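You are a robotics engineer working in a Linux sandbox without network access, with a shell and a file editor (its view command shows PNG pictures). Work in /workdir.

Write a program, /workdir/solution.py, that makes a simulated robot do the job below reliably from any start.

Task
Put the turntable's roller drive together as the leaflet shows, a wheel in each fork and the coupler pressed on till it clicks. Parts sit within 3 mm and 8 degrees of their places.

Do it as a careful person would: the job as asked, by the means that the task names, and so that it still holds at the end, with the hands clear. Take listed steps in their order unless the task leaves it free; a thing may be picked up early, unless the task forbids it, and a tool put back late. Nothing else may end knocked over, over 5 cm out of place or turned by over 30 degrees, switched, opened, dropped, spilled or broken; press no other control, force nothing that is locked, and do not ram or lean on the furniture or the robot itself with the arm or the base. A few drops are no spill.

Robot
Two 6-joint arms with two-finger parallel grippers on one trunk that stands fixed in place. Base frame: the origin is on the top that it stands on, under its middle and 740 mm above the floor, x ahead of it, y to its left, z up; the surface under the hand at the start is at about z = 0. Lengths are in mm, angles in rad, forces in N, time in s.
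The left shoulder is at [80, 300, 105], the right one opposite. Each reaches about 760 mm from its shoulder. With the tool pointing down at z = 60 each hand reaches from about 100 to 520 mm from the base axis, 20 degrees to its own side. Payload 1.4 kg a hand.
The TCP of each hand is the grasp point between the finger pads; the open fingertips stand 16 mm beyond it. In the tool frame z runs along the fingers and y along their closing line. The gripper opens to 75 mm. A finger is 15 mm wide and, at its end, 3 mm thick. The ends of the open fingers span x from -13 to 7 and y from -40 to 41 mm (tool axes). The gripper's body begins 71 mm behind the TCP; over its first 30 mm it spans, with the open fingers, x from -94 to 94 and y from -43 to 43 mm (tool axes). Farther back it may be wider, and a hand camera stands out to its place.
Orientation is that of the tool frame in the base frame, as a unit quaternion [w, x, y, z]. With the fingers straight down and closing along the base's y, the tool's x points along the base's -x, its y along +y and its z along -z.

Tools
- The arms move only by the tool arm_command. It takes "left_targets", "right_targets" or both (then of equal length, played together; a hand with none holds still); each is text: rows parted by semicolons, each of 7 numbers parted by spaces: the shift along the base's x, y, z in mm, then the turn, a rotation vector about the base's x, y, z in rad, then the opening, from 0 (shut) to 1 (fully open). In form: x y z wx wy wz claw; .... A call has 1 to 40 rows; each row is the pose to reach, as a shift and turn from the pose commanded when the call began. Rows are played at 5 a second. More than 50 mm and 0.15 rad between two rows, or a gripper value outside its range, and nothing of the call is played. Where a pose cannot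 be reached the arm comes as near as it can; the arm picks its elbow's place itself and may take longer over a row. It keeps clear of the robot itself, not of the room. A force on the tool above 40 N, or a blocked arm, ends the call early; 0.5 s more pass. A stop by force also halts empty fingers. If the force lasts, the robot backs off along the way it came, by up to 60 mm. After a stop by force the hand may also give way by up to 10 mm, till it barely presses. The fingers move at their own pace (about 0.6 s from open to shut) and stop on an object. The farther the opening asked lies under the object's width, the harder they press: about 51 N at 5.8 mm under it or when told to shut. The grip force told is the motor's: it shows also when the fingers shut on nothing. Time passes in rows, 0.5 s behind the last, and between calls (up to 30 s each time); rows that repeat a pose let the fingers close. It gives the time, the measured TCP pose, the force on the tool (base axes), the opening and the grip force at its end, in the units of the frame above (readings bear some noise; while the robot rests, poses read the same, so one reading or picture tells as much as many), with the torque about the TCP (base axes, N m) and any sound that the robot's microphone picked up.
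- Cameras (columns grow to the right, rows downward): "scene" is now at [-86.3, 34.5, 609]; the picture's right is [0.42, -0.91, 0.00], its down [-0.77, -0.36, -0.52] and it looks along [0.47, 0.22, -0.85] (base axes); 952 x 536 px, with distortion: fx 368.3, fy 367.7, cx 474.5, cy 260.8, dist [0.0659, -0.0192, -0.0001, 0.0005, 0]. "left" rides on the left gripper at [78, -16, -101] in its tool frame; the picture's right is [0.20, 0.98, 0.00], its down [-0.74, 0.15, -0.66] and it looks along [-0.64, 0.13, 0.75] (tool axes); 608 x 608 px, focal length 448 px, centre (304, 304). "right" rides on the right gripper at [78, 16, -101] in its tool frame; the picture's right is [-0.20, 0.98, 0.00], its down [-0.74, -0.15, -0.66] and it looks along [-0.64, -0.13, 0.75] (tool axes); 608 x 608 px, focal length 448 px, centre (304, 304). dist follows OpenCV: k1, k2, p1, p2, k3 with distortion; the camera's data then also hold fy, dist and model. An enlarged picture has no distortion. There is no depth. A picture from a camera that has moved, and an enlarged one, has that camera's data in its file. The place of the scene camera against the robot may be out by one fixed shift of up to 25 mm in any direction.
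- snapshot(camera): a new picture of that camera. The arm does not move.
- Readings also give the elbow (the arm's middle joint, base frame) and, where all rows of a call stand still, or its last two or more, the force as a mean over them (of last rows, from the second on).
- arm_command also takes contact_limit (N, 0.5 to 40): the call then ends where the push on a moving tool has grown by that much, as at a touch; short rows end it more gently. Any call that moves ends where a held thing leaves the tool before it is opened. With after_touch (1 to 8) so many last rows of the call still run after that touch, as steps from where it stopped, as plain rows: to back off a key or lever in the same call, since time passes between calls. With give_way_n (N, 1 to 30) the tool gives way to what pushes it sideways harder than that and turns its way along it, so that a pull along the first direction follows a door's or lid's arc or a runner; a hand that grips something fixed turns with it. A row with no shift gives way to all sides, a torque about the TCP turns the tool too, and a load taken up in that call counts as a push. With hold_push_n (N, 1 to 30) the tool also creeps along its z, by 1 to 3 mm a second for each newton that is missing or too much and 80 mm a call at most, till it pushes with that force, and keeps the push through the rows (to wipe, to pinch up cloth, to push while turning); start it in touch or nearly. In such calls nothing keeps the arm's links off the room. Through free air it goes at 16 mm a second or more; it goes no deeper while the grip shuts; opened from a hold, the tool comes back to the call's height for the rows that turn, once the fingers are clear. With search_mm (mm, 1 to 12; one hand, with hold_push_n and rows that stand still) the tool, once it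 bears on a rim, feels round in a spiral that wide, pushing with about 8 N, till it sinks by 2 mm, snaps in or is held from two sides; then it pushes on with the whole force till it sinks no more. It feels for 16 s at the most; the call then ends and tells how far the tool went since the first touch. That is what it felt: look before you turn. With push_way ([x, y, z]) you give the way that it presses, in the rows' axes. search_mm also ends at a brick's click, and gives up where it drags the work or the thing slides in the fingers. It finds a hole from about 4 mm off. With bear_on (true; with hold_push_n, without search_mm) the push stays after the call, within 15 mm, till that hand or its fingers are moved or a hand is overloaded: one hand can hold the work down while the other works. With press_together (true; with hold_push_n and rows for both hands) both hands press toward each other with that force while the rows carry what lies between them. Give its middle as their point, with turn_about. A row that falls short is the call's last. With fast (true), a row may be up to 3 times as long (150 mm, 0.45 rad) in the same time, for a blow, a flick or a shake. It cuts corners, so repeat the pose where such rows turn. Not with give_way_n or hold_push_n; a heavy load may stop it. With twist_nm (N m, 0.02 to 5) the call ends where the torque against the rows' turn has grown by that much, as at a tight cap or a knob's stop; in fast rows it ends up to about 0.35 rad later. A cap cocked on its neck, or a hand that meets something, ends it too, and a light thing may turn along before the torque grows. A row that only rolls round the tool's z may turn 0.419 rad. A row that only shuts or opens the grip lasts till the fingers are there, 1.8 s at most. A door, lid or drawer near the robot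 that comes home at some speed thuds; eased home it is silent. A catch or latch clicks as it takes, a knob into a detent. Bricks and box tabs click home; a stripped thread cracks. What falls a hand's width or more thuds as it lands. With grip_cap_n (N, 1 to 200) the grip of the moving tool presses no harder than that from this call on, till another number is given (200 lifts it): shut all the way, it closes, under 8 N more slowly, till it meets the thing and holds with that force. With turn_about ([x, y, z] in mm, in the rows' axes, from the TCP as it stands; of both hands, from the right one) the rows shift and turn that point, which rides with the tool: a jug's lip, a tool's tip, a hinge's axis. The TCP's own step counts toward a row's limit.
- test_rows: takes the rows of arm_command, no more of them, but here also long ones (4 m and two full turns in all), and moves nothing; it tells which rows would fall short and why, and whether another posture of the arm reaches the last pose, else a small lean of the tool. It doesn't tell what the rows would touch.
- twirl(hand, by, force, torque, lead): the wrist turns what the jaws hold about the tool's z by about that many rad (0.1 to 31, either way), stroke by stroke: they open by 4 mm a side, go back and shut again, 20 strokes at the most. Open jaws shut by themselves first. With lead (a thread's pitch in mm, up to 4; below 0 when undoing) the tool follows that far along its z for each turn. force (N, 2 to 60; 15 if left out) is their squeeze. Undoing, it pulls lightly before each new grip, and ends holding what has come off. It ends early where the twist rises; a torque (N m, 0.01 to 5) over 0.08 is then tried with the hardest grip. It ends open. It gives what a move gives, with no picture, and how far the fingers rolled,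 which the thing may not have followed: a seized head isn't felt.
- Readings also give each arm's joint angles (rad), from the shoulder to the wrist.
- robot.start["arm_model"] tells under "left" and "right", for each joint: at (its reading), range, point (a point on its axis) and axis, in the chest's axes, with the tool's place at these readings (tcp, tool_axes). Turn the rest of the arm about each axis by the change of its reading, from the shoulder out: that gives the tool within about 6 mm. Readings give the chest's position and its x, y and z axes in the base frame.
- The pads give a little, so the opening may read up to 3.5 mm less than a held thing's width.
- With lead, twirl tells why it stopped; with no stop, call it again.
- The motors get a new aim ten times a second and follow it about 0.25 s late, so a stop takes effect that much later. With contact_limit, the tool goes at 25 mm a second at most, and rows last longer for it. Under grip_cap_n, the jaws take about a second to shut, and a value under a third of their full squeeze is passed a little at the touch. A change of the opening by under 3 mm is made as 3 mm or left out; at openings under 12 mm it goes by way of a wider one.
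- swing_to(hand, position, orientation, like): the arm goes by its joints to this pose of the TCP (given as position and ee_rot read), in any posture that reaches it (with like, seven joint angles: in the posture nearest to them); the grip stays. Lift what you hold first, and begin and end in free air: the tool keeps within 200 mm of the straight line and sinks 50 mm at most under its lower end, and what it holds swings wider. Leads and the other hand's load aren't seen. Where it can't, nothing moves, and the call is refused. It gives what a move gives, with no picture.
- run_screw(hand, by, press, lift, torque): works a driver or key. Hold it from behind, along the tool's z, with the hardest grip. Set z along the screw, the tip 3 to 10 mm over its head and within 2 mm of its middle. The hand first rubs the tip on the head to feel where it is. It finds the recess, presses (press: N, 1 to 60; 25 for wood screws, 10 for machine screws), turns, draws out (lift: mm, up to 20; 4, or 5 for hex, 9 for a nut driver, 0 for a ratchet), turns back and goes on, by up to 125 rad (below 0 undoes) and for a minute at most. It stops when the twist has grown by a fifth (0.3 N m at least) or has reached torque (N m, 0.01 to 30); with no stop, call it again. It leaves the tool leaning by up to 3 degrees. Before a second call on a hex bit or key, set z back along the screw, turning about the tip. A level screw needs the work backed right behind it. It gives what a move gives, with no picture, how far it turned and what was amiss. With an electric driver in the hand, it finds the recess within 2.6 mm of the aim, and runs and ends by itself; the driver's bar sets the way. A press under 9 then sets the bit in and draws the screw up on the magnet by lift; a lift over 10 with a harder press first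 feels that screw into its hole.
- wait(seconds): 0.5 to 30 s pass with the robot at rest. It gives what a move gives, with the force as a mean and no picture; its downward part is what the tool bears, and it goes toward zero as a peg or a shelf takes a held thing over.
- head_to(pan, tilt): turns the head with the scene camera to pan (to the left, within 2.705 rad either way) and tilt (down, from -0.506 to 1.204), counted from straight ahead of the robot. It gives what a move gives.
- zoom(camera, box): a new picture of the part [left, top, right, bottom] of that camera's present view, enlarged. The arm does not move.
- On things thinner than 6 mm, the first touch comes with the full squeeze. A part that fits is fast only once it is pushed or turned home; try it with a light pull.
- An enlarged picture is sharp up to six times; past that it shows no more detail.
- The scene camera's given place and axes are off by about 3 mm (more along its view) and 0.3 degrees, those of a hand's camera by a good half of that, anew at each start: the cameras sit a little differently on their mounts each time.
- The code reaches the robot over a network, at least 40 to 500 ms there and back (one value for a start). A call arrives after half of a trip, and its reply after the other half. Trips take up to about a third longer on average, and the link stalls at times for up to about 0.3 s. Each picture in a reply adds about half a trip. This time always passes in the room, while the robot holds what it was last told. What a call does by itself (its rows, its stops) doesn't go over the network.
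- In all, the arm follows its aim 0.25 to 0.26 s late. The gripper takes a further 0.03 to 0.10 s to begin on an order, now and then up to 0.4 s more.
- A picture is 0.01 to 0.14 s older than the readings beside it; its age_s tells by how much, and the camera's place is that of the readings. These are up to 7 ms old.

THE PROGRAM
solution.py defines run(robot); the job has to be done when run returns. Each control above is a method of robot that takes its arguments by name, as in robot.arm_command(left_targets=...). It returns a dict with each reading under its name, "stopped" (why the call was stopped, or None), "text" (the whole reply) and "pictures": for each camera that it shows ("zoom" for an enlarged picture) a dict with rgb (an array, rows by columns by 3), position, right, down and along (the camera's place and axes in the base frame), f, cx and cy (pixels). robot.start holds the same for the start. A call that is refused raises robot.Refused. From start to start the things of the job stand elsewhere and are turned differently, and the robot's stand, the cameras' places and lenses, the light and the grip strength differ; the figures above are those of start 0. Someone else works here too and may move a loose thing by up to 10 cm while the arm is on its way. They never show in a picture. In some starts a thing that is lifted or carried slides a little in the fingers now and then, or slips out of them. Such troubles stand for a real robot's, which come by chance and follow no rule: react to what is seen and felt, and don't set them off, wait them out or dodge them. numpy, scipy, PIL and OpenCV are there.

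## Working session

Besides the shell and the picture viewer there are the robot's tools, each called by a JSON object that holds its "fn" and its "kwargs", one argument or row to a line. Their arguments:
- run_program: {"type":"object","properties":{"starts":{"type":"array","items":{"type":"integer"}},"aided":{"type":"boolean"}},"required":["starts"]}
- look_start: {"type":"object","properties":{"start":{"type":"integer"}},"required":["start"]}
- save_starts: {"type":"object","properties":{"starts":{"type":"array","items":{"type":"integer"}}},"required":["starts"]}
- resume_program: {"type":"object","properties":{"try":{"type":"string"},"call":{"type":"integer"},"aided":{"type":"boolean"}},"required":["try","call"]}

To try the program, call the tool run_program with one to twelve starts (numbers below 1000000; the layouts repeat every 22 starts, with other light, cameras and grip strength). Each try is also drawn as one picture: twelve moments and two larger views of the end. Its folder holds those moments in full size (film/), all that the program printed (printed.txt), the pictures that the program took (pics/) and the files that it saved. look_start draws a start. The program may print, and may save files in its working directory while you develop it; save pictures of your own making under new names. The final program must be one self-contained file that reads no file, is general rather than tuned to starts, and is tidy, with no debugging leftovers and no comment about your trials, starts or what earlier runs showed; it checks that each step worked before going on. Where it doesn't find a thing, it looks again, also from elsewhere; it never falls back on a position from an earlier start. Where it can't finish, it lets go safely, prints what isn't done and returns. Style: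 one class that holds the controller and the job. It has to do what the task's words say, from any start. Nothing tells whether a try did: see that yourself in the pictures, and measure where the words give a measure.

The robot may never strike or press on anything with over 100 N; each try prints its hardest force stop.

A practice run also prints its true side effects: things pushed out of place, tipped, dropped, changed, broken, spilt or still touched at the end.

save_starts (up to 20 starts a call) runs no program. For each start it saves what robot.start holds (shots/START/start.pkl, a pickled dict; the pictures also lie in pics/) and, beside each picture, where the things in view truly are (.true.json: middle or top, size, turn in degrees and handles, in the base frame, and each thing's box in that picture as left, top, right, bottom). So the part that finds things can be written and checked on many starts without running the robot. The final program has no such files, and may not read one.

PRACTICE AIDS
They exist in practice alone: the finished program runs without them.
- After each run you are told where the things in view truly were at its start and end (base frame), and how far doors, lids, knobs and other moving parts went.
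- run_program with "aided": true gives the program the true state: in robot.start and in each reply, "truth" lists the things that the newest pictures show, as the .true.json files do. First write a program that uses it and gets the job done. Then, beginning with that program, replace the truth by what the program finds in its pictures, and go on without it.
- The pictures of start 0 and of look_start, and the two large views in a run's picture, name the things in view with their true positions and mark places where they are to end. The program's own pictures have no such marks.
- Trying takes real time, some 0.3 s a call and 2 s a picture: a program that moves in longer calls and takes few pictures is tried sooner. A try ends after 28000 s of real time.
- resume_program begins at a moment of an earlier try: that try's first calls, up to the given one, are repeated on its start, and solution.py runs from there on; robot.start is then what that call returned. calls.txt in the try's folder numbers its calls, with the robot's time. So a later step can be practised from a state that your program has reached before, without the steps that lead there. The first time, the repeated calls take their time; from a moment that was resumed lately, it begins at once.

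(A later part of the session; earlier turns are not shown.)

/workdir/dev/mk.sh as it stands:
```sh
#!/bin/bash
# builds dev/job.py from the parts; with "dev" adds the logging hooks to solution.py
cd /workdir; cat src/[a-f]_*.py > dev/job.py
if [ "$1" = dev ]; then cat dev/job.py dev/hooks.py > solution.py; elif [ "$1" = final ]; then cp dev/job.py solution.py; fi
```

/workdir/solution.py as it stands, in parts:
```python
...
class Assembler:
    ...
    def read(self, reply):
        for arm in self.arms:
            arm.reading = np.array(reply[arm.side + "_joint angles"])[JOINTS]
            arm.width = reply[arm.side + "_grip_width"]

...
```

```bash
cd /workdir; cat src/d_control.py; cat src/e_seeing.py
```

```text
STEPS = [(GUIDE, 0), (WHEEL, 0), (WHEEL, 1), (WHEEL, 2), (COUPLER, 0)]
GRIP_FORCE = 25


class Assembler:
    """The controller and the job. A step that goes wrong raises RuntimeError and is tried afresh."""

    def __init__(self, robot):
        self.robot = robot
        self.arms = [make_arm(robot.start, side) for side in ("left", "right")]
        self.main = self.arms[0]
        self.white = {}
        for camera, picture in robot.start["pictures"].items():
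            warm, green, _ = colours(cv2.blur(picture["rgb"], (5, 5)))
            known, tint = (warm < np.percentile(warm, 20), 0.58) if camera == "scene" else (np.s_[540:600, 150:500], 0.06)
            self.white[camera] = np.median(warm[known]) + tint, np.median(green[known])
        self.scene_error = np.eye(4)
        self.plinth = self.leaflet = self.guide = self.overview = None
        self.seated = {}
        self.read(robot.start)

    # ------------------------------------------------------------ moving

    def read(self, reply):
        for arm in self.arms:
            arm.reading = np.array(reply[arm.side + "_joint angles"])[JOINTS]
            arm.width = reply[arm.side + "_grip_width"]

    def play(self, arm, commands, **options):
        """Sends joint commands as rows, and returns the reply."""
        if arm.command is None:
            here = tool_of(arm, arm.reading)
            self.read(self.robot.swing_to(
                hand=arm.side, position=here[:3, 3].tolist(), like=np.insert(arm.reading, 2, 0).tolist(),
                orientation=np.roll(Rotation.from_matrix(here[:3, :3]).as_quat(), 1).tolist()))
            arm.command = solve(arm, here[None], arm.reading[None])[0][0]
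        rows = difference(tool_of(arm, commands), tool_of(arm, arm.command))
        text = "; ".join(" ".join(f"{value:.5f}" for value in (*row, arm.opening / FULL_OPENING)) for row in rows)
        reply = self.robot.arm_command(**{arm.side + "_targets": text}, **options)
        self.read(reply)
        arm.command = None if reply["stopped"] or "hold_push_n" in options else commands[-1]
        if arm.load and arm.width < arm.load.kind.width - 6:
            name, arm.load = arm.load.kind.name, None
            raise RuntimeError(f"the {name} slipped out of the fingers")
        return reply

    def follow(self, arm, postures, pace=30):
        """Moves through the postures at `pace` mm a row. Each joint's command leads it by what friction holds back."""
        path = [posture_of(arm)]
        for posture in postures:
            step = difference(tool_of(arm, posture), tool_of(arm, path[-1]))
            rows = max(norm(step[:3]) / pace, norm(step[3:]) / 0.08, np.abs(posture - path[-1]).max() / 0.08)
            path += list(np.linspace(path[-1], posture, int(rows) + 2)[1:])
        ways = np.clip(np.diff(path, axis=0) / 0.001, -1, 1)
        lead = np.where(ways < 0, *FRICTION_LAG)
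        if arm.command is not None and len(ways) == 1:
            lead = np.clip(np.sign(ways) * (arm.command - arm.reading), lead, 2.5 * lead)
        commands = path[1:] - arm.bias + ways * lead
        for first in range(0, len(commands), 30):
            reply = self.play(arm, commands[first:first + 30])
            if reply["stopped"]:
                raise RuntimeError(f"the {arm.side} arm was stopped: {reply['stopped']}")

    def reach(self, arm, tool, tolerance=2.0, pace=12):
        """A short, straight move, repeated till the readings put the pinch within the tolerance of its goal."""
        posture, reached = solve(arm, tool[None], posture_of(arm)[None])
        if not reached[0]:
            raise RuntimeError(f"the {arm.side} arm cannot reach its goal")
        for _ in range(5):
            self.follow(arm, posture, pace)
            miss = difference(tool @ PINCH, tool_of(arm) @ PINCH)
            if norm(miss[:3] * (1, 1, 0.6)) < tolerance:
                break

    def rise(self, arm, height, pace=12):
        self.follow(arm, solve(arm, shift(z=[height]) @ tool_of(arm), posture_of(arm)[None])[0], pace)

    def grip(self, arm, opening, **options):
        arm.opening = opening
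        self.play(arm, np.tile(arm.reading if arm.command is None else arm.command, (2, 1)), **options)

    # ------------------------------------------------------------ planning

    def crowding(self, arm, postures, opening, passing=False):
        """How near the arm comes to things in each posture: 0 with room to spare, 1 in touch."""
        tips = finger_points(opening)
        obstacles = MAST + ARM_BASES + [(shift(z=22 * passing - 500), (2000, 2000, 500), 0)]
        if self.plinth is not None:
            base = shift(*self.plinth[:2, 3]) @ turn("z", heading(self.plinth))
            obstacles += [(base, (115, 115, FLOOR), 0), (base, (0, 0, FLOOR + 25), 12)]
            obstacles += [(base, (0, 0, FLOOR + 22), 110), (base, (0, 0, FLOOR + 34), 20)] * passing
        if self.leaflet is not None:
            obstacles.append((self.leaflet @ turn("y", 30) @ shift(60, 0, 152), (65, 215, 157), 0))
        for other in self.arms:
            if other is not arm:
                obstacles += [(shift(*centre), (0, 0, radius), radius)
                              for centre, radius in zip(*arm_spheres(other, posture_of(other)))]
        if arm.load and passing:
            tips = np.vstack([tips, carry(arm.load.held, np.vstack(solids_of(arm.load.kind))[::7])])
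        centres, radii = arm_spheres(arm, postures)
        margins = 16 if passing else np.interp(tips[:, 2], (-30, 10), (12, 2))
        return np.maximum((1 - gaps(carry(tool_of(arm, postures), tips), obstacles) / margins).max(1),
                          (1 - (gaps(centres, obstacles) - radii) / 26).max(1)).clip(0)

    def rate(self, arm, tools, opening, hover=HOVER):
        """How awkward it is to come down on each tool pose (infinite if impossible), and the postures above them."""
        low, reached = solve(arm, tools)
        high, reached_high = solve(arm, shift(z=hover) @ tools, low)
        costs = np.full(len(tools), np.inf)
        fine = reached & reached_high
        if fine.any():
            both = np.vstack([low[fine], high[fine]])
            play = np.abs(both[:, None] - arm.bias - arm.limits).min((1, 2)).reshape(2, -1).min(0)
            crowd = self.crowding(arm, both, opening).reshape(2, -1).max(0)
            cost = lean(tools[fine]) ** 2 / 20 + 60 * crowd ** 2 + 200 * (0.18 - play).clip(0) + low[fine, 5] ** 2
            costs[fine] = np.where((crowd < 0.62) & (play > 0.06), cost, np.inf)
        return costs, high

    def travel(self, arm, goal):
        """Goes to a posture by the shortest clear route, rising and drawing the hand in as far as that takes."""
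        ends = np.array([posture_of(arm), goal])
        tools = tool_of(arm, ends)
        out = carry(tools, np.array([[-44.0, 0, -165]]))[:, 0] - arm.points[0]
        radii = norm(out[:, :2], axis=1)
        routes = []
        for extra, radius, rolls in product((0, 20, 45, 75), (1000, 320, 250, 190), ((0, 1), (0, 0), (1, 1))):
            up = shift(z=np.maximum(tools[:, 2, 3], tools[:, 2, 3].min() + extra) - tools[:, 2, 3]) @ tools
            inward = np.minimum(radius / radii - 1, 0)
            routes.append(np.vstack([up, shift(*(out[:, :2] * inward[:, None]).T) @ up]))
        count = len(routes)
        vias = solve(arm, np.vstack(routes), np.tile(ends, (2 * count, 1)))[0].reshape(count, 4, 6)
        vias[1::3, 3, 5], vias[2::3, 2, 5] = vias[1::3, 2, 5], vias[2::3, 3, 5]
        corners = np.concatenate([np.tile(ends[0], (count, 1, 1)), vias[:, [0, 2, 3, 1]], np.tile(goal, (count, 1, 1))], 1)
        shares = np.r_[np.linspace(0, 1, 3)[1:], np.linspace(1, 2, 7)[1:], np.linspace(2, 3, 13)[1:],
                       np.linspace(3, 4, 7)[1:], np.linspace(4, 5, 3)[1:]]
        blend = np.array([np.interp(shares, range(6), row) for row in np.eye(6)]).T
        paths = (blend @ corners).reshape(-1, 6)
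        poses = tool_of(arm, paths)
        poses[:, 2, 3] = (tool_of(arm, corners.reshape(-1, 6))[:, 2, 3].reshape(count, 6) @ blend.T).ravel()
        paths = solve(arm, poses, paths)[0].reshape(count, -1, 6)
        crowd = self.crowding(arm, paths[:, 1:-2].reshape(-1, 6), arm.width, passing=True).reshape(count, -1).max(1)
        length = np.abs(np.diff(corners, axis=1)) @ (1, 1, 1, 0.5, 0.5, 0.3)
        best = np.argmin(length.sum(1) + 12 * crowd ** 2)
        if crowd[best] > 0.85:
            raise RuntimeError(f"the {arm.side} arm has no clear route")
        route = [ends[0]]
        for posture in paths[best]:
            if np.abs(posture - route[-1]).max() > 0.04:
                route.append(posture)
        self.follow(arm, route[1:-1] + [goal], pace=18 if arm.load else 35)

    def park(self, arm, bearing=0):
        """Draws the hand in, on a bearing in degrees that counts outward from straight ahead."""
        spot = shift(*arm.points[0, :2]) @ turn("z", [bearing * np.sign(arm.points[0, 1])]) @ shift(190, 0, 125)
        goal = solve(arm, spot @ DOWN)[0][0]
        if np.abs(goal - posture_of(arm)).max() > 0.1:
            self.travel(arm, goal)

    # ------------------------------------------------------------ looking

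    def picture(self, arm=None, box=None):
        """A view from an arm's camera, in which its fingers count as hiding things, or else from the scene camera."""
        camera = arm.side if arm else "scene"
        reply = self.robot.zoom(camera=camera, box=box) if box else self.robot.snapshot(camera=camera)
        picture = reply["pictures"]["zoom" if box else camera]
        if not arm:
            return make_view(picture, self.scene_error @ camera_pose(picture), self.white[camera])
        view = make_view(picture, tool_of(arm) @ arm.eye, self.white[camera])
        view = without(view, [block((-40, 40), (19, 40), (50,))], view.camera, 0)
        return without(view, fingers(arm.width), tool_of(arm)) if arm.calibrated else view

    def close_up(self, view, arm, place, radius):
        """An enlarged view of what lies within the radius of a place in the view."""
        size = np.array(view.hidden.shape[::-1])
        half = np.clip(radius * magnification(view, shift(*place)), size[1] / 12, size[1] / 2) * size / size[1]
        middle = project(view, place) - view.middle
        middle = middle * (1 + view.bulge * (middle ** 2).sum() / view.focal ** 2) + view.middle
        middle = np.clip(middle, half, size - half)
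        return self.picture(arm, [int(value) for value in (*(middle - half), *(middle + half))])

    def calibrate(self, arm):
        """Finds where the hand's camera truly sits, from its view of the open fingers."""
        tool, view = tool_of(arm), self.picture(arm)
        views = [view, self.close_up(view, arm, carry(tool, np.array([[-5.0, 0, 0]]))[0], 50)]
        seen, support = fit(views, Record(skin=[("black", fingers(arm.width))]), tool, 2, 0.1, reach=4)
        if support < 0.4:
            raise RuntimeError(f"the {arm.side} camera does not make out the fingers")
        arm.eye, arm.calibrated = inv(seen) @ tool @ arm.eye, True

    def learn(self, arm, pose, too_high, spread):
        """Corrects the joint readings by a thing that is known to lie level; returns the correction for its pose.

        `spread` tells how exactly its height (mm) and its slopes about its own x and y (degrees) were measured."""
        before = tool_of(arm)
        slopes = jacobian(arm, links(arm, posture_of(arm)), pose[:3, 3])
        slopes = np.vstack([slopes[2], pose[:3, :2].T @ slopes[3:]])
        miss = np.r_[-too_high, pose[:3, :2].T @ np.cross(pose[:3, 2], (0, 0, 1))]
        doubt = arm.doubt + np.eye(6) * np.radians(0.1) ** 2
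        noise = np.diag(np.r_[spread[0], np.radians(spread[1:])] ** 2)
        gain = doubt @ slopes.T @ inv(slopes @ doubt @ slopes.T + noise)
        arm.bias, arm.doubt = arm.bias + gain @ miss, doubt - gain @ slopes @ doubt
        return tool_of(arm) @ inv(before)

    def see_plinth(self, arm, search=False):
        """Measures the plinth, and the guide on it, with the hand's camera; returns the view."""
        view = self.picture(arm)
        bare = without(view, solids_of(arm.load.kind), tool_of(arm) @ arm.load.held, 3) if arm.load else view
        pose, support = (self.plinth, 0) if search else fit([bare], PLINTH, self.plinth, 4, 1.5, reach=4)
        if support < 0.55:
            trials = match(bare, PLINTH, shift(z=np.arange(-15, 16, 5)) @ self.plinth, 40, 2.5)[:3]
            pose, support = max((fit([bare], PLINTH, trial, 8, 4, reach=8) for trial in trials), key=lambda r: r[1])
            if support < 0.45:
                self.plinth = None
                raise RuntimeError("the plinth is not where it was seen")
        correction = self.learn(arm, pose, pose[2, 3] - FLOOR, (0.3, 0.15, 0.15))
        view.camera = bare.camera = correction @ view.camera
        self.plinth = correction @ pose
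        return view

    def supports(self, view):
        """The table and the plinth's top, each with a view in which all else is hidden, the seated parts too."""
        if self.leaflet is not None:
            view = without(view, solids_of(LEAFLET), self.leaflet, 8)
        for (kind, _), seat in self.seated.items():
            if kind != GUIDE.name:
                view = without(view, [lathe((14, -12), (14, 12))], shift(*(self.plinth @ seat)[:3, 3]), 2)
        top = shadow(view, solids_of(PLINTH)[2:], self.plinth)
        return [(0, Record(**{**vars(view), "hidden": view.hidden | top})),
                (FLOOR, Record(**{**vars(view), "hidden": view.hidden | (1 - top)}))]

    def spot(self, kind, view, arm=None, near=None):
        """The pose of a loose part of that kind in the view, or None."""
        places = [place for level, part in self.supports(view) for place in blobs(part, kind, level)[:4 if level == 0 else 2]]
        if near is not None:
            places = sorted((place for place in places if norm(place[:2] - near[:2]) < 150),
                            key=lambda place: norm(place[:2] - near[:2]))
        for place in places:
            close = self.close_up(view, arm, place, kind.reach + 20)
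            pose, support = recognise([close], kind, place, place[2] - 10, 12)
            if support > 0.62:
                return pose
        return None

    def lookouts(self):
        """Scene views: first as things stand, then with the head and the arms turned this way and that."""
        yield self.picture()
        for own, other in ((0, 0), (-45, 0), (50, -40)):
            for arm in self.arms:
                self.park(arm, own if arm is self.main else other)
            for pan in np.array([0.6, -0.6]) * np.sign(self.main.points[0, 1]):
                self.read(self.robot.head_to(pan=pan, tilt=1.05))
                yield self.picture()

    def find_plinth(self):
        """Finds the plinth and the leaflet behind it, and has the nearer arm take a close look."""
        for view in self.lookouts():
            trials = [pose for y in (-280, 0, 280) for pose in match(view, PLINTH, resting(PLINTH, 300, y, FLOOR), 150, 6)[:2]]
            pose, support = max((fit([view], PLINTH, trial, 25, (0.3, 0.3, 8), reach=8) for trial in trials), key=lambda r: r[1])
            if support > 0.55:
                break
        else:
            raise RuntimeError("the plinth is not to be seen")
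        drop = shift(z=FLOOR - pose[2, 3])
        self.scene_error, view.camera, pose = drop @ self.scene_error, drop @ view.camera, drop @ pose
        bare = without(view, solids_of(PLINTH), pose, 5)
        trials = [trial for y in (-80, 40, 160) for trial in
                  match(bare, LEAFLET, shift(pose[0, 3] + 190, pose[1, 3] + y) @ turn("z", np.arange(-60, 61, 6)), 66, 6)[:2]]
        self.leaflet = max((fit([bare], LEAFLET, trial, (10, 30, 0.5), (0.3, 0.3, 5), reach=8) for trial in trials),
                           key=lambda r: r[1])[0]
        self.plinth = pose = pose @ turn("z", 90 * round((heading(self.leaflet) - heading(pose)) / 90))
        arm = self.main = min(self.arms, key=lambda arm: norm(arm.points[0, :2] - pose[:2, 3]))
        self.visit(arm, pairs(shift(*pose[:2, 3], 105), turn("z", np.arange(0, 360, 15))) @ shift(-20) @ DOWN, 25)
        if not arm.calibrated:
            self.calibrate(arm)
        self.see_plinth(arm, search=True)
        slip = shift(*(self.plinth - pose)[:2, 3])
        self.scene_error, self.leaflet = slip @ self.scene_error, slip @ self.leaflet

    def find(self, kind):
        """Looks for a loose part, with the scene camera and then with the hands' cameras."""
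        for view in self.lookouts():
            pose = self.spot(kind, view)
            if pose is not None:
                self.overview = view
                return pose
        raise RuntimeError(f"no loose {kind.name} is to be seen")
```

```bash
cd /workdir; cat src/f_job.py; cat dev/hooks.py
```

```text
    # ------------------------------------------------------------ handling

    def visit(self, arm, tools, hover=HOVER, extra=0):
        """Travels to above the least awkward of the tool poses; returns which it is."""
        costs, postures = self.rate(arm, tools, arm.width, hover)
        best = np.argmin(costs + extra)
        if np.isinf((costs + extra)[best]):
            raise RuntimeError(f"the {arm.side} arm has no clear posture for its next step")
        self.travel(arm, postures[best])
        return best

    def seats(self, kind, number):
        """The poses that a part may end in."""
        if kind is WHEEL:
            return self.plinth @ self.guide @ THIRDS[number] @ shift(80.1, 0, -2) @ kind.likeness
        return self.plinth @ (shift(z=13) if kind is GUIDE else shift(z=23) @ turn("z", -90)) @ kind.likeness

    def plan_grasp(self, arm, kind, pose, seats):
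        """The least awkward grasp: its cost, the tool's pose in the part's frame, and the posture above it."""
        holds = pairs(turn(kind.axis, np.arange(0, 360, 10)), turn("y", np.arange(-180, 180, 7.5))) @ DOWN @ inv(PINCH)
        tools = pose @ holds
        lift = (underside(kind, pose) + kind.tip_floor - carry(tools, finger_points(kind.width + 12))[..., 2].min(1)).clip(0)
        keep = (lean(tools) < 48) & (np.abs(tools[:, 2, 1]) < 0.37) & (lift < 5)
        tools = shift(z=lift[keep]) @ tools[keep]
        holds = inv(pose) @ tools
        costs, postures = self.rate(arm, tools, kind.width + 12)
        costs += 3 * lift[keep] + skew(kind, inv(holds)) ** 2 / 20 + 40 * np.abs(tools[:, 2, 1])
        costs += 2 * np.abs(postures[:, 5] - posture_of(arm)[5])
        if arm is self.main:
            onward = self.rate(arm, pairs(seats, holds), kind.width)[0].reshape(len(seats), -1).min(0)
            costs += np.minimum(onward, 30)
        best = np.argmin(costs)
        return costs[best], holds[best], postures[best]

    def descend(self, arm, aim, stages):
        """Comes down on the tool pose that `aim` measures anew after each move.

        A stage is a height over that pose and the miss allowed there."""
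        goal = aim()
        for height, tolerance in stages:
            for _ in range(6):
                self.reach(arm, shift(z=height) @ goal, 0.8 * tolerance)
                goal = aim()
                miss = difference(shift(z=height) @ goal @ PINCH, tool_of(arm) @ PINCH)
                if norm(miss[:3] * (1, 1, 0.6)) < tolerance and norm(miss[3:]) < 0.04:
                    break
            else:
                if norm(miss[:3] * (1, 1, 0.6)) > 2 * tolerance:
                    raise RuntimeError("the hand does not come to its mark")
        return goal

    def settle(self, arm, kind, pose):
        """Puts a part's measured pose into its usual form, and learns from it if it lies plainly on the table."""
        if kind is WHEEL:
            pose = squared(pose, (0, 0, 1))
        if angle(pose[2, 2]) < 9 and abs(underside(kind, pose)) < 20:
            pose = self.learn(arm, pose, underside(kind, pose), kind.spread) @ pose
        return pose

    def pick(self, arm, kind, pose, seats):
        """Grasps the part that was seen at that pose, and lifts it."""
        self.grip(arm, kind.width + 14 if arm.calibrated else FULL_OPENING)
        for _ in range(4):
            cost, hold, posture = self.plan_grasp(arm, kind, pose, seats)
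            if np.isinf(cost):
                raise RuntimeError(f"the {arm.side} hand has no way to grasp the {kind.name}")
            self.travel(arm, posture)
            if not arm.calibrated:
                self.calibrate(arm)
                self.grip(arm, kind.width + 14)
            view = self.picture(arm)
            pose = self.spot(kind, view, arm, near=pose[:3, 3])
            if pose is None:
                raise RuntimeError(f"the {kind.name} is no longer where it was seen")
            pose = self.settle(arm, kind, pose)
            cost, hold, posture = self.plan_grasp(arm, kind, pose, seats)
            if np.isfinite(cost) and np.abs(posture - posture_of(arm)).max() < 0.2:
                break
        else:
            raise RuntimeError(f"the hand does not come over the {kind.name}")

        def aim():
            nonlocal pose
            view.camera = tool_of(arm) @ arm.eye
            pose, support = fit([self.close_up(view, arm, pose[:3, 3], kind.reach + 10)], kind, pose, 3, 2)
            if support < 0.6:
                raise RuntimeError(f"the {kind.name} is no longer where it was seen")
            pose = self.settle(arm, kind, pose)
            return pose @ hold

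        self.descend(arm, aim, ((22, 4), (0, 1.2)))
        held = inv(tool_of(arm)) @ pose
        self.grip(arm, 0, grip_cap_n=GRIP_FORCE)
        if abs(arm.width - kind.width + 1) > 4:
            raise RuntimeError(f"the fingers did not close on the {kind.name}")
        arm.load = Record(kind=kind, held=shift(y=-held[1, 3]) @ held)
        self.rise(arm, 42)
        self.see_load(arm, view)

    def see_load(self, arm, view):
        """Measures how the part now lies in the fingers; returns the enlarged view of it."""
        kind, tool = arm.load.kind, tool_of(arm)
        view.camera = tool @ arm.eye
        pose = tool @ arm.load.held
        close = self.close_up(view, arm, pose[:3, 3], kind.reach + 12)
        best = fit([close], kind, pose, (2, 0.3, 2) if kind is WHEEL else 2, 3, reach=2)
        if best[1] < 0.7:
            trials = tool @ pairs(shift(*block((-4, 0, 4), (0,), (-3, 0, 3, 6)).T) @ PINCH, turn("y", [-20, 0, 20]))
            trials = trials @ inv(PINCH) @ arm.load.held
            best = max([best] + [fit([close], kind, trial, 3, 8) for trial in match(close, kind, trials, 0, 2)[:5]],
                       key=lambda r: r[1])
        if best[1] < 0.5:
            raise RuntimeError(f"the {kind.name} is not to be made out in the fingers")
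        arm.load.held = inv(tool) @ best[0]
        if kind is WHEEL:
            arm.load.held = squared(arm.load.held, (0, 0, -1))
        return close

    def release(self, arm):
        """Opens the fingers a little and rises clear."""
        opening, arm.load = arm.load.kind.width + 10, None
        self.grip(arm, opening)
        self.rise(arm, 48)

    def set_down(self, arm):
        """Stands the held part, as upright as the arm allows, on a bare spot that suits the main arm."""
        kind = arm.load.kind
        blue, shown = plan_view(self.overview, "blue", 0)
        room = cv2.distanceTransform(np.uint8((blue > 0.6) & (shown > 0)), cv2.DIST_L2, 5)[::10, ::10] * CELL
        spots = TABLE_GRID[::10, ::10]
        fuss = (np.abs(norm(spots[..., :2] - self.main.points[0, :2], axis=-1) - 330) / 6
                + norm(spots[..., :2] - tool_of(arm)[:2, 3], axis=-1) / 15 + (kind.reach + 70 - room).clip(0) / 2)
        order = np.argsort(np.where(room > kind.reach + 25, fuss, np.inf), axis=None)[:25]
        spots, fuss = spots.reshape(-1, 3)[order], fuss.ravel()[order]
        poses = pairs(shift(*spots.T) @ shift(z=-underside(kind, np.eye(4))), turn("z", np.arange(0, 360, 30)))
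        onward = self.rate(self.main, poses @ DOWN @ inv(PINCH), kind.width + 12)[0].reshape(len(spots), -1)
        onward = np.minimum(onward, np.roll(onward, 6, 1)) if kind is WHEEL else onward * 0 + onward.min(1)[:, None]
        tools = poses @ inv(arm.load.held)
        goal = tools[self.visit(arm, tools, 40, np.nan_to_num(onward + fuss[:, None], nan=np.inf).ravel())]
        self.reach(arm, shift(z=10) @ goal)
        self.follow(arm, solve(arm, shift(z=[-3]) @ goal, posture_of(arm)[None])[0], pace=4)
        self.release(arm)

    def fetch(self, kind, seats):
        """Ends with a part of that kind held squarely in the main hand, by way of the table if need be."""
        for _ in range(5):
            pose = self.find(kind)
            if kind is WHEEL:
                pose = squared(pose, (0, 0, 1))
            arm = min(self.arms, key=lambda arm: self.plan_grasp(arm, kind, pose, seats)[0] + 70 * (arm is not self.main))
            if arm is not self.main:
                self.park(self.main)
            self.pick(arm, kind, pose, seats)
            if arm is self.main and skew(kind, arm.load.held) < 17:
                return
            self.set_down(arm)
            self.park(arm)
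        raise RuntimeError(f"the {kind.name} does not come squarely into the hand")

    def see_guide(self, views):
        """Measures how the guide lies on the plinth."""
        pose, support = fit(views, GUIDE, self.plinth @ self.guide, (1.5, 1.5, 0.3), (0.3, 0.3, 3))
        if support < 0.5:
            raise RuntimeError("the roller guide is not where it was put")
        self.guide = inv(self.plinth) @ pose

    def insert(self, kind, number):
        """Brings the held part to its seat and lets go of it there."""
        arm = self.main
        which = self.visit(arm, self.seats(kind, number) @ inv(arm.load.held))

        def aim():
            view = self.see_plinth(arm)
            close = self.see_load(arm, view)
            if kind is WHEEL:
                self.see_guide([without(part, solids_of(kind), tool_of(arm) @ arm.load.held) for part in (view, close)])
            return self.seats(kind, number)[which] @ inv(arm.load.held)

        goal = self.descend(arm, aim, kind.stages)
        if kind is COUPLER:
            self.press(arm, goal)
        self.release(arm)

    def press(self, arm, goal):
        self.reach(arm, shift(z=6) @ goal)
        for force in (5, 12, 20, 30):
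            reply = self.play(arm, np.tile(arm.reading if arm.command is None else arm.command, (15, 1)), hold_push_n=force)
            print(reply["text"])
            if "click" in reply["text"]:
                break

    def is_seated(self, kind, number):
        """Looks from where the hand is whether the part sits in its place."""
        arm = self.main
        view = self.see_plinth(arm)
        seat = self.seats(kind, number)[0]
        close = self.close_up(view, arm, seat[:3, 3], kind.reach + 15)
        pose, support = fit([close], kind, seat, 2, 4)
        off = inv(seat) @ pose
        print(kind.name, number, 'support', support, difference(off, np.eye(4)) * [1, 1, 1, 57, 57, 57])
        if support < 0.5 or norm(off[:3, 3]) > 2:
            return False
        if kind is GUIDE:
            self.guide = inv(self.plinth) @ pose
        self.seated[kind.name, number] = inv(self.plinth) @ pose
        return True

    def let_go(self):
        for arm in self.arms:
            if arm.load:
                self.set_down(arm)
            elif tool_of(arm)[2, 3] < 95:
                self.rise(arm, 40)

    # ------------------------------------------------------------ the job

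    def run(self):
        for arm in self.arms:
            self.park(arm, np.degrees(-arm.reading[0]) * np.sign(arm.points[0, 1]))
        for _ in range(12):
            left = [(kind, number) for kind, number in STEPS if (kind.name, number) not in self.seated]
            if not left:
                break
            kind, number = left[0]
            try:
                self.let_go()
                if self.plinth is None:
                    self.find_plinth()
                self.fetch(kind, self.seats(kind, number))
                self.insert(kind, number)
                self.is_seated(kind, number)
            except RuntimeError as trouble:
                print(trouble)
        self.park(self.main)


def run(robot):
    Assembler(robot).run()


# ======== development hooks (not part of the final program)
import os, time, traceback, pickle
np.set_printoptions(precision=2, suppress=True, linewidth=220)
LOG = open('log.txt', 'w', buffering=1); os.makedirs('ov', exist_ok=True)
STATE = Record(n=0, t=0, call=0, pic=0, truth=None, t0=time.time())
def log(*a): print('[%d %.0fs]' % (STATE.call, STATE.t), *a, file=LOG)
def pz(T): return '%s h%.1f t%s' % (T[:3, 3], heading(T), np.degrees(T[:2, 2]))
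_fit, _make_view = fit, make_view
def make_view(picture, camera, white):
    v = _make_view(picture, camera, white); v.call = STATE.call; return v
def overlay(views, kind, pose, tag):
    ims = []
    for v in views:
        im = np.ascontiguousarray(np.clip((v.rgb[..., ::-1] / 255.) ** .7 * 290, 0, 255).astype('uint8'))
        im[v.hidden > 0] = im[v.hidden > 0] * .8 + (40, 0, 0)
        for tone, pts, _ in outline(v, kind, pose, 3):
            for u in project(v, carry(pose, pts)): cv2.circle(im, tuple(np.int32(u * 16)), 10, (0, 255, 0), -1, cv2.LINE_AA, 4)
        cv2.putText(im, tag, (5, 20), 0, .6, (0, 255, 255), 2); ims.append(im)
    cv2.imwrite('ov/%04d_%s.jpg' % (views[-1].call, getattr(kind, 'name', 'fingers').split()[-1]), np.hstack(ims))
BEST = {}
def fit(views, kind, pose, *a, **k):
    out = _fit(views, kind, pose, *a, **k); name = getattr(kind, 'name', 'fingers')
    key = (views[-1].call, name)
    if out[1] > BEST.get(key, -1):
        BEST[key] = out[1]; overlay(views, kind, out[0], '%d %s %.2f' % (key[0], name, out[1]))
        d = difference(out[0], pose)
        log('   fit', name, '%.2f' % out[1], pz(out[0]), 'moved', d[:3], np.degrees(d[3:]))
    return out
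class Spy:
    def __init__(s, r): s.r = r; s.start = r.start; s.Refused = r.Refused
    def __getattr__(s, name):
        def call(**k):
            STATE.call += 1
            try: r = getattr(s.r, name)(**k)
            except s.Refused as e: log('REFUSED', name, e); raise
            STATE.t = r.get('time_s', STATE.t)
            if r.get('truth'):
                STATE.truth = r['truth']; th = r['truth']['things'] if isinstance(r['truth'], dict) else r['truth']
                txt = ' '.join('%s%s%d/%d' % (t['name'].split()[-1][:3], [int(x) for x in t['centre']], t['yaw'], t['tilt']) for t in th if t['name'] not in ('leaflet', 'wheel rest'))
                if name == 'snapshot': log('   TRUTH', txt)
            extra = [l for l in r['text'].split('\n') if l and not l.startswith(('time_s', 'left_', 'right_', 'chest', 'head pan', 'left joints', 'right joints'))] if name not in ('snapshot', 'zoom') else []
            if extra or r.get('stopped'): log('   REPLY', name, r.get('stopped'), extra)
            STATE.last = r if 'time_s' in r else getattr(STATE, 'last', None)
            return r
        return call
def wrap(name, show=None):
    f = getattr(Assembler, name)
    def g(self, *a, **k):
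        if not show: log(name, *[getattr(x, 'side', None) or getattr(x, 'name', None) or (x if np.isscalar(x) else '') for x in a])
        try: r = f(self, *a, **k)
        except RuntimeError as e:
            if not getattr(e, 'seen', 0): log('!! TROUBLE in', name, e); e.seen = 1
            raise
        if show: show(self, r, *a, **k)
        return r
    setattr(Assembler, name, g)
for n in ('park', 'find_plinth', 'find', 'pick', 'release', 'set_down', 'fetch', 'insert', 'press', 'calibrate', 'descend', 'let_go'): wrap(n)
MOVES = []
def show_follow(self, r, arm, postures, pace=30):
    d = difference(tool_of(arm) @ PINCH, tool_of(arm, np.array(postures[-1])) @ PINCH)
    log('   follow', arm.side[0], (tool_of(arm) @ PINCH)[:3, 3], 'err', d[:3], 'dq', ((posture_of(arm) - postures[-1]) * 1e3).round(0), 'F', STATE.last[arm.side + '_wrist_force'], 'w', arm.width)
wrap('follow', show_follow)
_play = Assembler.play
def play(self, arm, commands, **o):
    b = (arm.side, arm.reading.copy(), None if arm.command is None else arm.command.copy(), np.array(commands))
    r = _play(self, arm, commands, **o); MOVES.append(b + (arm.reading.copy(), STATE.call, r[arm.side + '_wrist_force'], r[arm.side + '_ft_torque'])); return r
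Assembler.play = play
wrap('grip', lambda self, r, arm, o, **k: log('grip', arm.side, o, '->', arm.width, STATE.last[arm.side + '_gripper_force']))
wrap('plan_grasp', lambda self, r, arm, kind, pose, seats: log('   plan', arm.side, 'cost %.1f' % r[0], 'lean %.0f' % lean(pose @ r[1]), 'q', r[2]))
wrap('see_load', lambda self, r, arm, view: log('   held', arm.load.held[:3, 3], np.degrees(difference(arm.load.held @ DOWN, np.eye(4))[3:]), 'skew %.1f' % skew(arm.load.kind, arm.load.held)))
wrap('see_plinth', lambda self, r, arm, **k: log('   bias', np.degrees(arm.bias), 'plinth', pz(self.plinth)))
wrap('is_seated', lambda self, r, kind, n: log('SEATED', kind.name, n, r))
def run(robot):
    job = Assembler(Spy(robot))
    try: job.run()
    except Exception: log(traceback.format_exc()); raise
    finally:
        pickle.dump((robot.start['arm_model'], MOVES), open('moves.pkl', 'wb')); log('END real %.0f s, cpu %.0f' % (time.time() - STATE.t0, time.process_time()))
```

```bash
cd /workdir; cat dev/t_plan.py; ls start0/pics shots | head -50
```

```text
import sys,pickle,json,time; sys.path.insert(0,'/workdir/dev')
from job import *
np.set_printoptions(precision=2,suppress=True,linewidth=200)
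K={'roller guide':GUIDE,'turntable wheel':WHEEL,'drive coupler':COUPLER}
def load(s):
    d=pickle.load(open(f'shots/{s}/start.pkl','rb')); th=json.load(open(f'shots/{s}/pics/000_scene.true.json'))['things']
    job=Assembler(Record(start=d)); t={x['name']:x for x in th}
    p=t['turntable plinth']; l=t.get('leaflet',dict(centre=[600,380,0],yaw=-90))
    job.leaflet=shift(*l['centre'][:2])@turn('z',l['yaw']+90)@shift(-96)
    P=shift(*p['centre'][:2],35)@turn('z',p['yaw']); job.plinth=P@turn('z',90*round((heading(job.leaflet)-heading(P))/90)); job.guide=shift(z=13)
    job.main=min(job.arms,key=lambda a:norm(a.points[0,:2]-P[:2,3]))
    def follow(arm,ps,pace=0):
        job.last=np.array(ps); arm.reading=np.array(ps[-1])
    job.follow=follow
    parts=[]
    for x in th:
        if x['name'] in K:
            k=K[x['name']]; T=shift(*x['centre'][:2],-underside(k,np.eye(4)))@turn('z',x['yaw'])
            if k is GUIDE: T=T@turn('z',90)@shift(-15.7)
            parts.append((k,T))
    return job,parts
if __name__=='__main__':
  for s in range(22):
    job,parts=load(s); t0=time.time()
    for a in job.arms:
        try: job.park(a,0)
        except RuntimeError as e: print('park',e)
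    m=job.main; home=m.reading.copy()
    print(s,m.side,'forks',[job.rate(m,job.seats(WHEEL,n)@DOWN@inv(PINCH),22)[0].round(0) for n in range(3)])
    for k,T in parts:
        o=[]
        for a in job.arms:
            c,h,q=job.plan_grasp(a,k,T,job.seats(k,0)); r=''
            if np.isfinite(c):
                q0=a.reading.copy()
                try: job.travel(a,q); r='route%.2f'%job.crowding(a,job.last,a.width,True).max()
                except RuntimeError as e: r='NOROUTE'
                a.reading=q0
            o.append('%s %.0f lean %.0f skew %.0f %s'%(a.side[0],c,lean(T@h),skew(k,inv(h)),r) if np.isfinite(c) else a.side[0]+' -')
        print('    ',k.name,T[:2,3].round(),o)
    print('   t %.1f'%(time.time()-t0))
shots:
0
1
10
11
12
13
14
15
16
17
18
19
2
20
21
22
23
3
4
5
6
7
8
9

start0/pics:
000_left.json
000_left.png
000_right.json
000_right.png
000_scene.json
000_scene.png
```

View /workdir/start0/pics/000_scene.png

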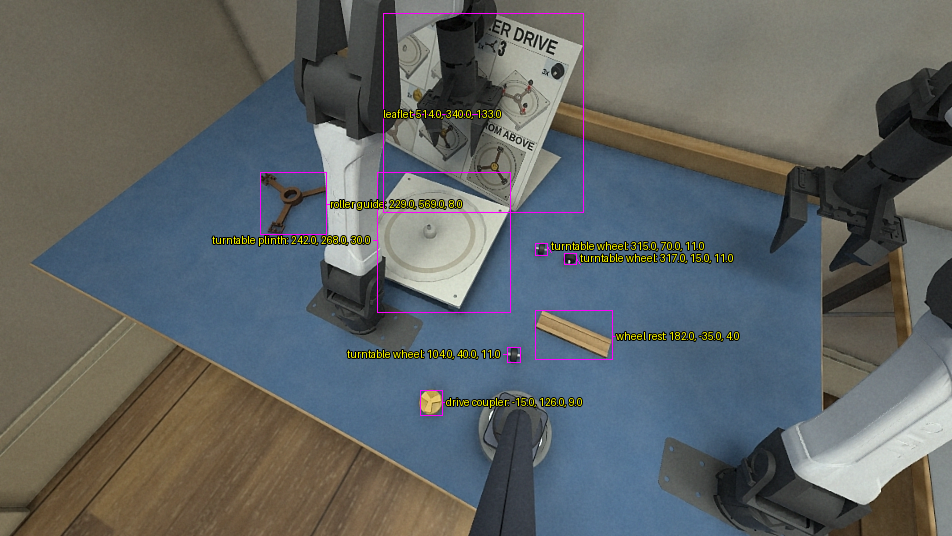

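```bash
cd /workdir; dev/mk.sh dev; python -c "import ast;ast.parse(open('solution.py').read())"
```

```text
(no output)
```

{"fn": "run_program", "kwargs": {
  "starts": [1],
  "aided": true
}}

```text
start 1: the program ran to its end; ended at 792 s after 521 calls; force stops 0; side effects: none; picture: runs/011_start1/film.png
truly, at the start (base frame, mm): turntable plinth middle [323.0, 360.0, 30.0], turned -80.0 degrees; roller guide middle [353.0, 619.0, 8.0], turned 25.0 degrees; turntable wheel middle [308.0, 21.0, 11.0], turned 44.0 degrees; turntable wheel middle [206.0, 163.0, 11.0], turned -41.0 degrees; drive coupler middle [394.0, 78.0, 9.0], turned 179.0 degrees; wheel rest middle [232.0, 15.0, 4.0], turned -90.0 degrees
truly, at the end (base frame, mm): turntable plinth middle [323.0, 360.0, 30.0], turned -80.0 degrees; roller guide middle [353.0, 619.0, 8.0], turned 25.0 degrees; turntable wheel middle [308.0, 21.0, 11.0], turned 44.0 degrees; turntable wheel middle [206.0, 163.0, 11.0], turned -41.0 degrees; drive coupler middle [394.0, 78.0, 9.0], turned 179.0 degrees; wheel rest middle [232.0, 15.0, 4.0], turned -90.0 degrees; leaflet middle [589.0, 344.0, 133.0], turned -89.0 degrees
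no loose roller guide is to be seen
no loose roller guide is to be seen
no loose roller guide is to be seen
no loose roller guide is to be seen
no loose roller guide is to be seen
no loose roller guide is to be seen
no loose roller guide is to be seen
no loose roller guide is to be seen
no loose roller guide is to be seen
no loose roller guide is to be seen
no loose roller guide is to be seen
no loose roller guide is to be seen
```

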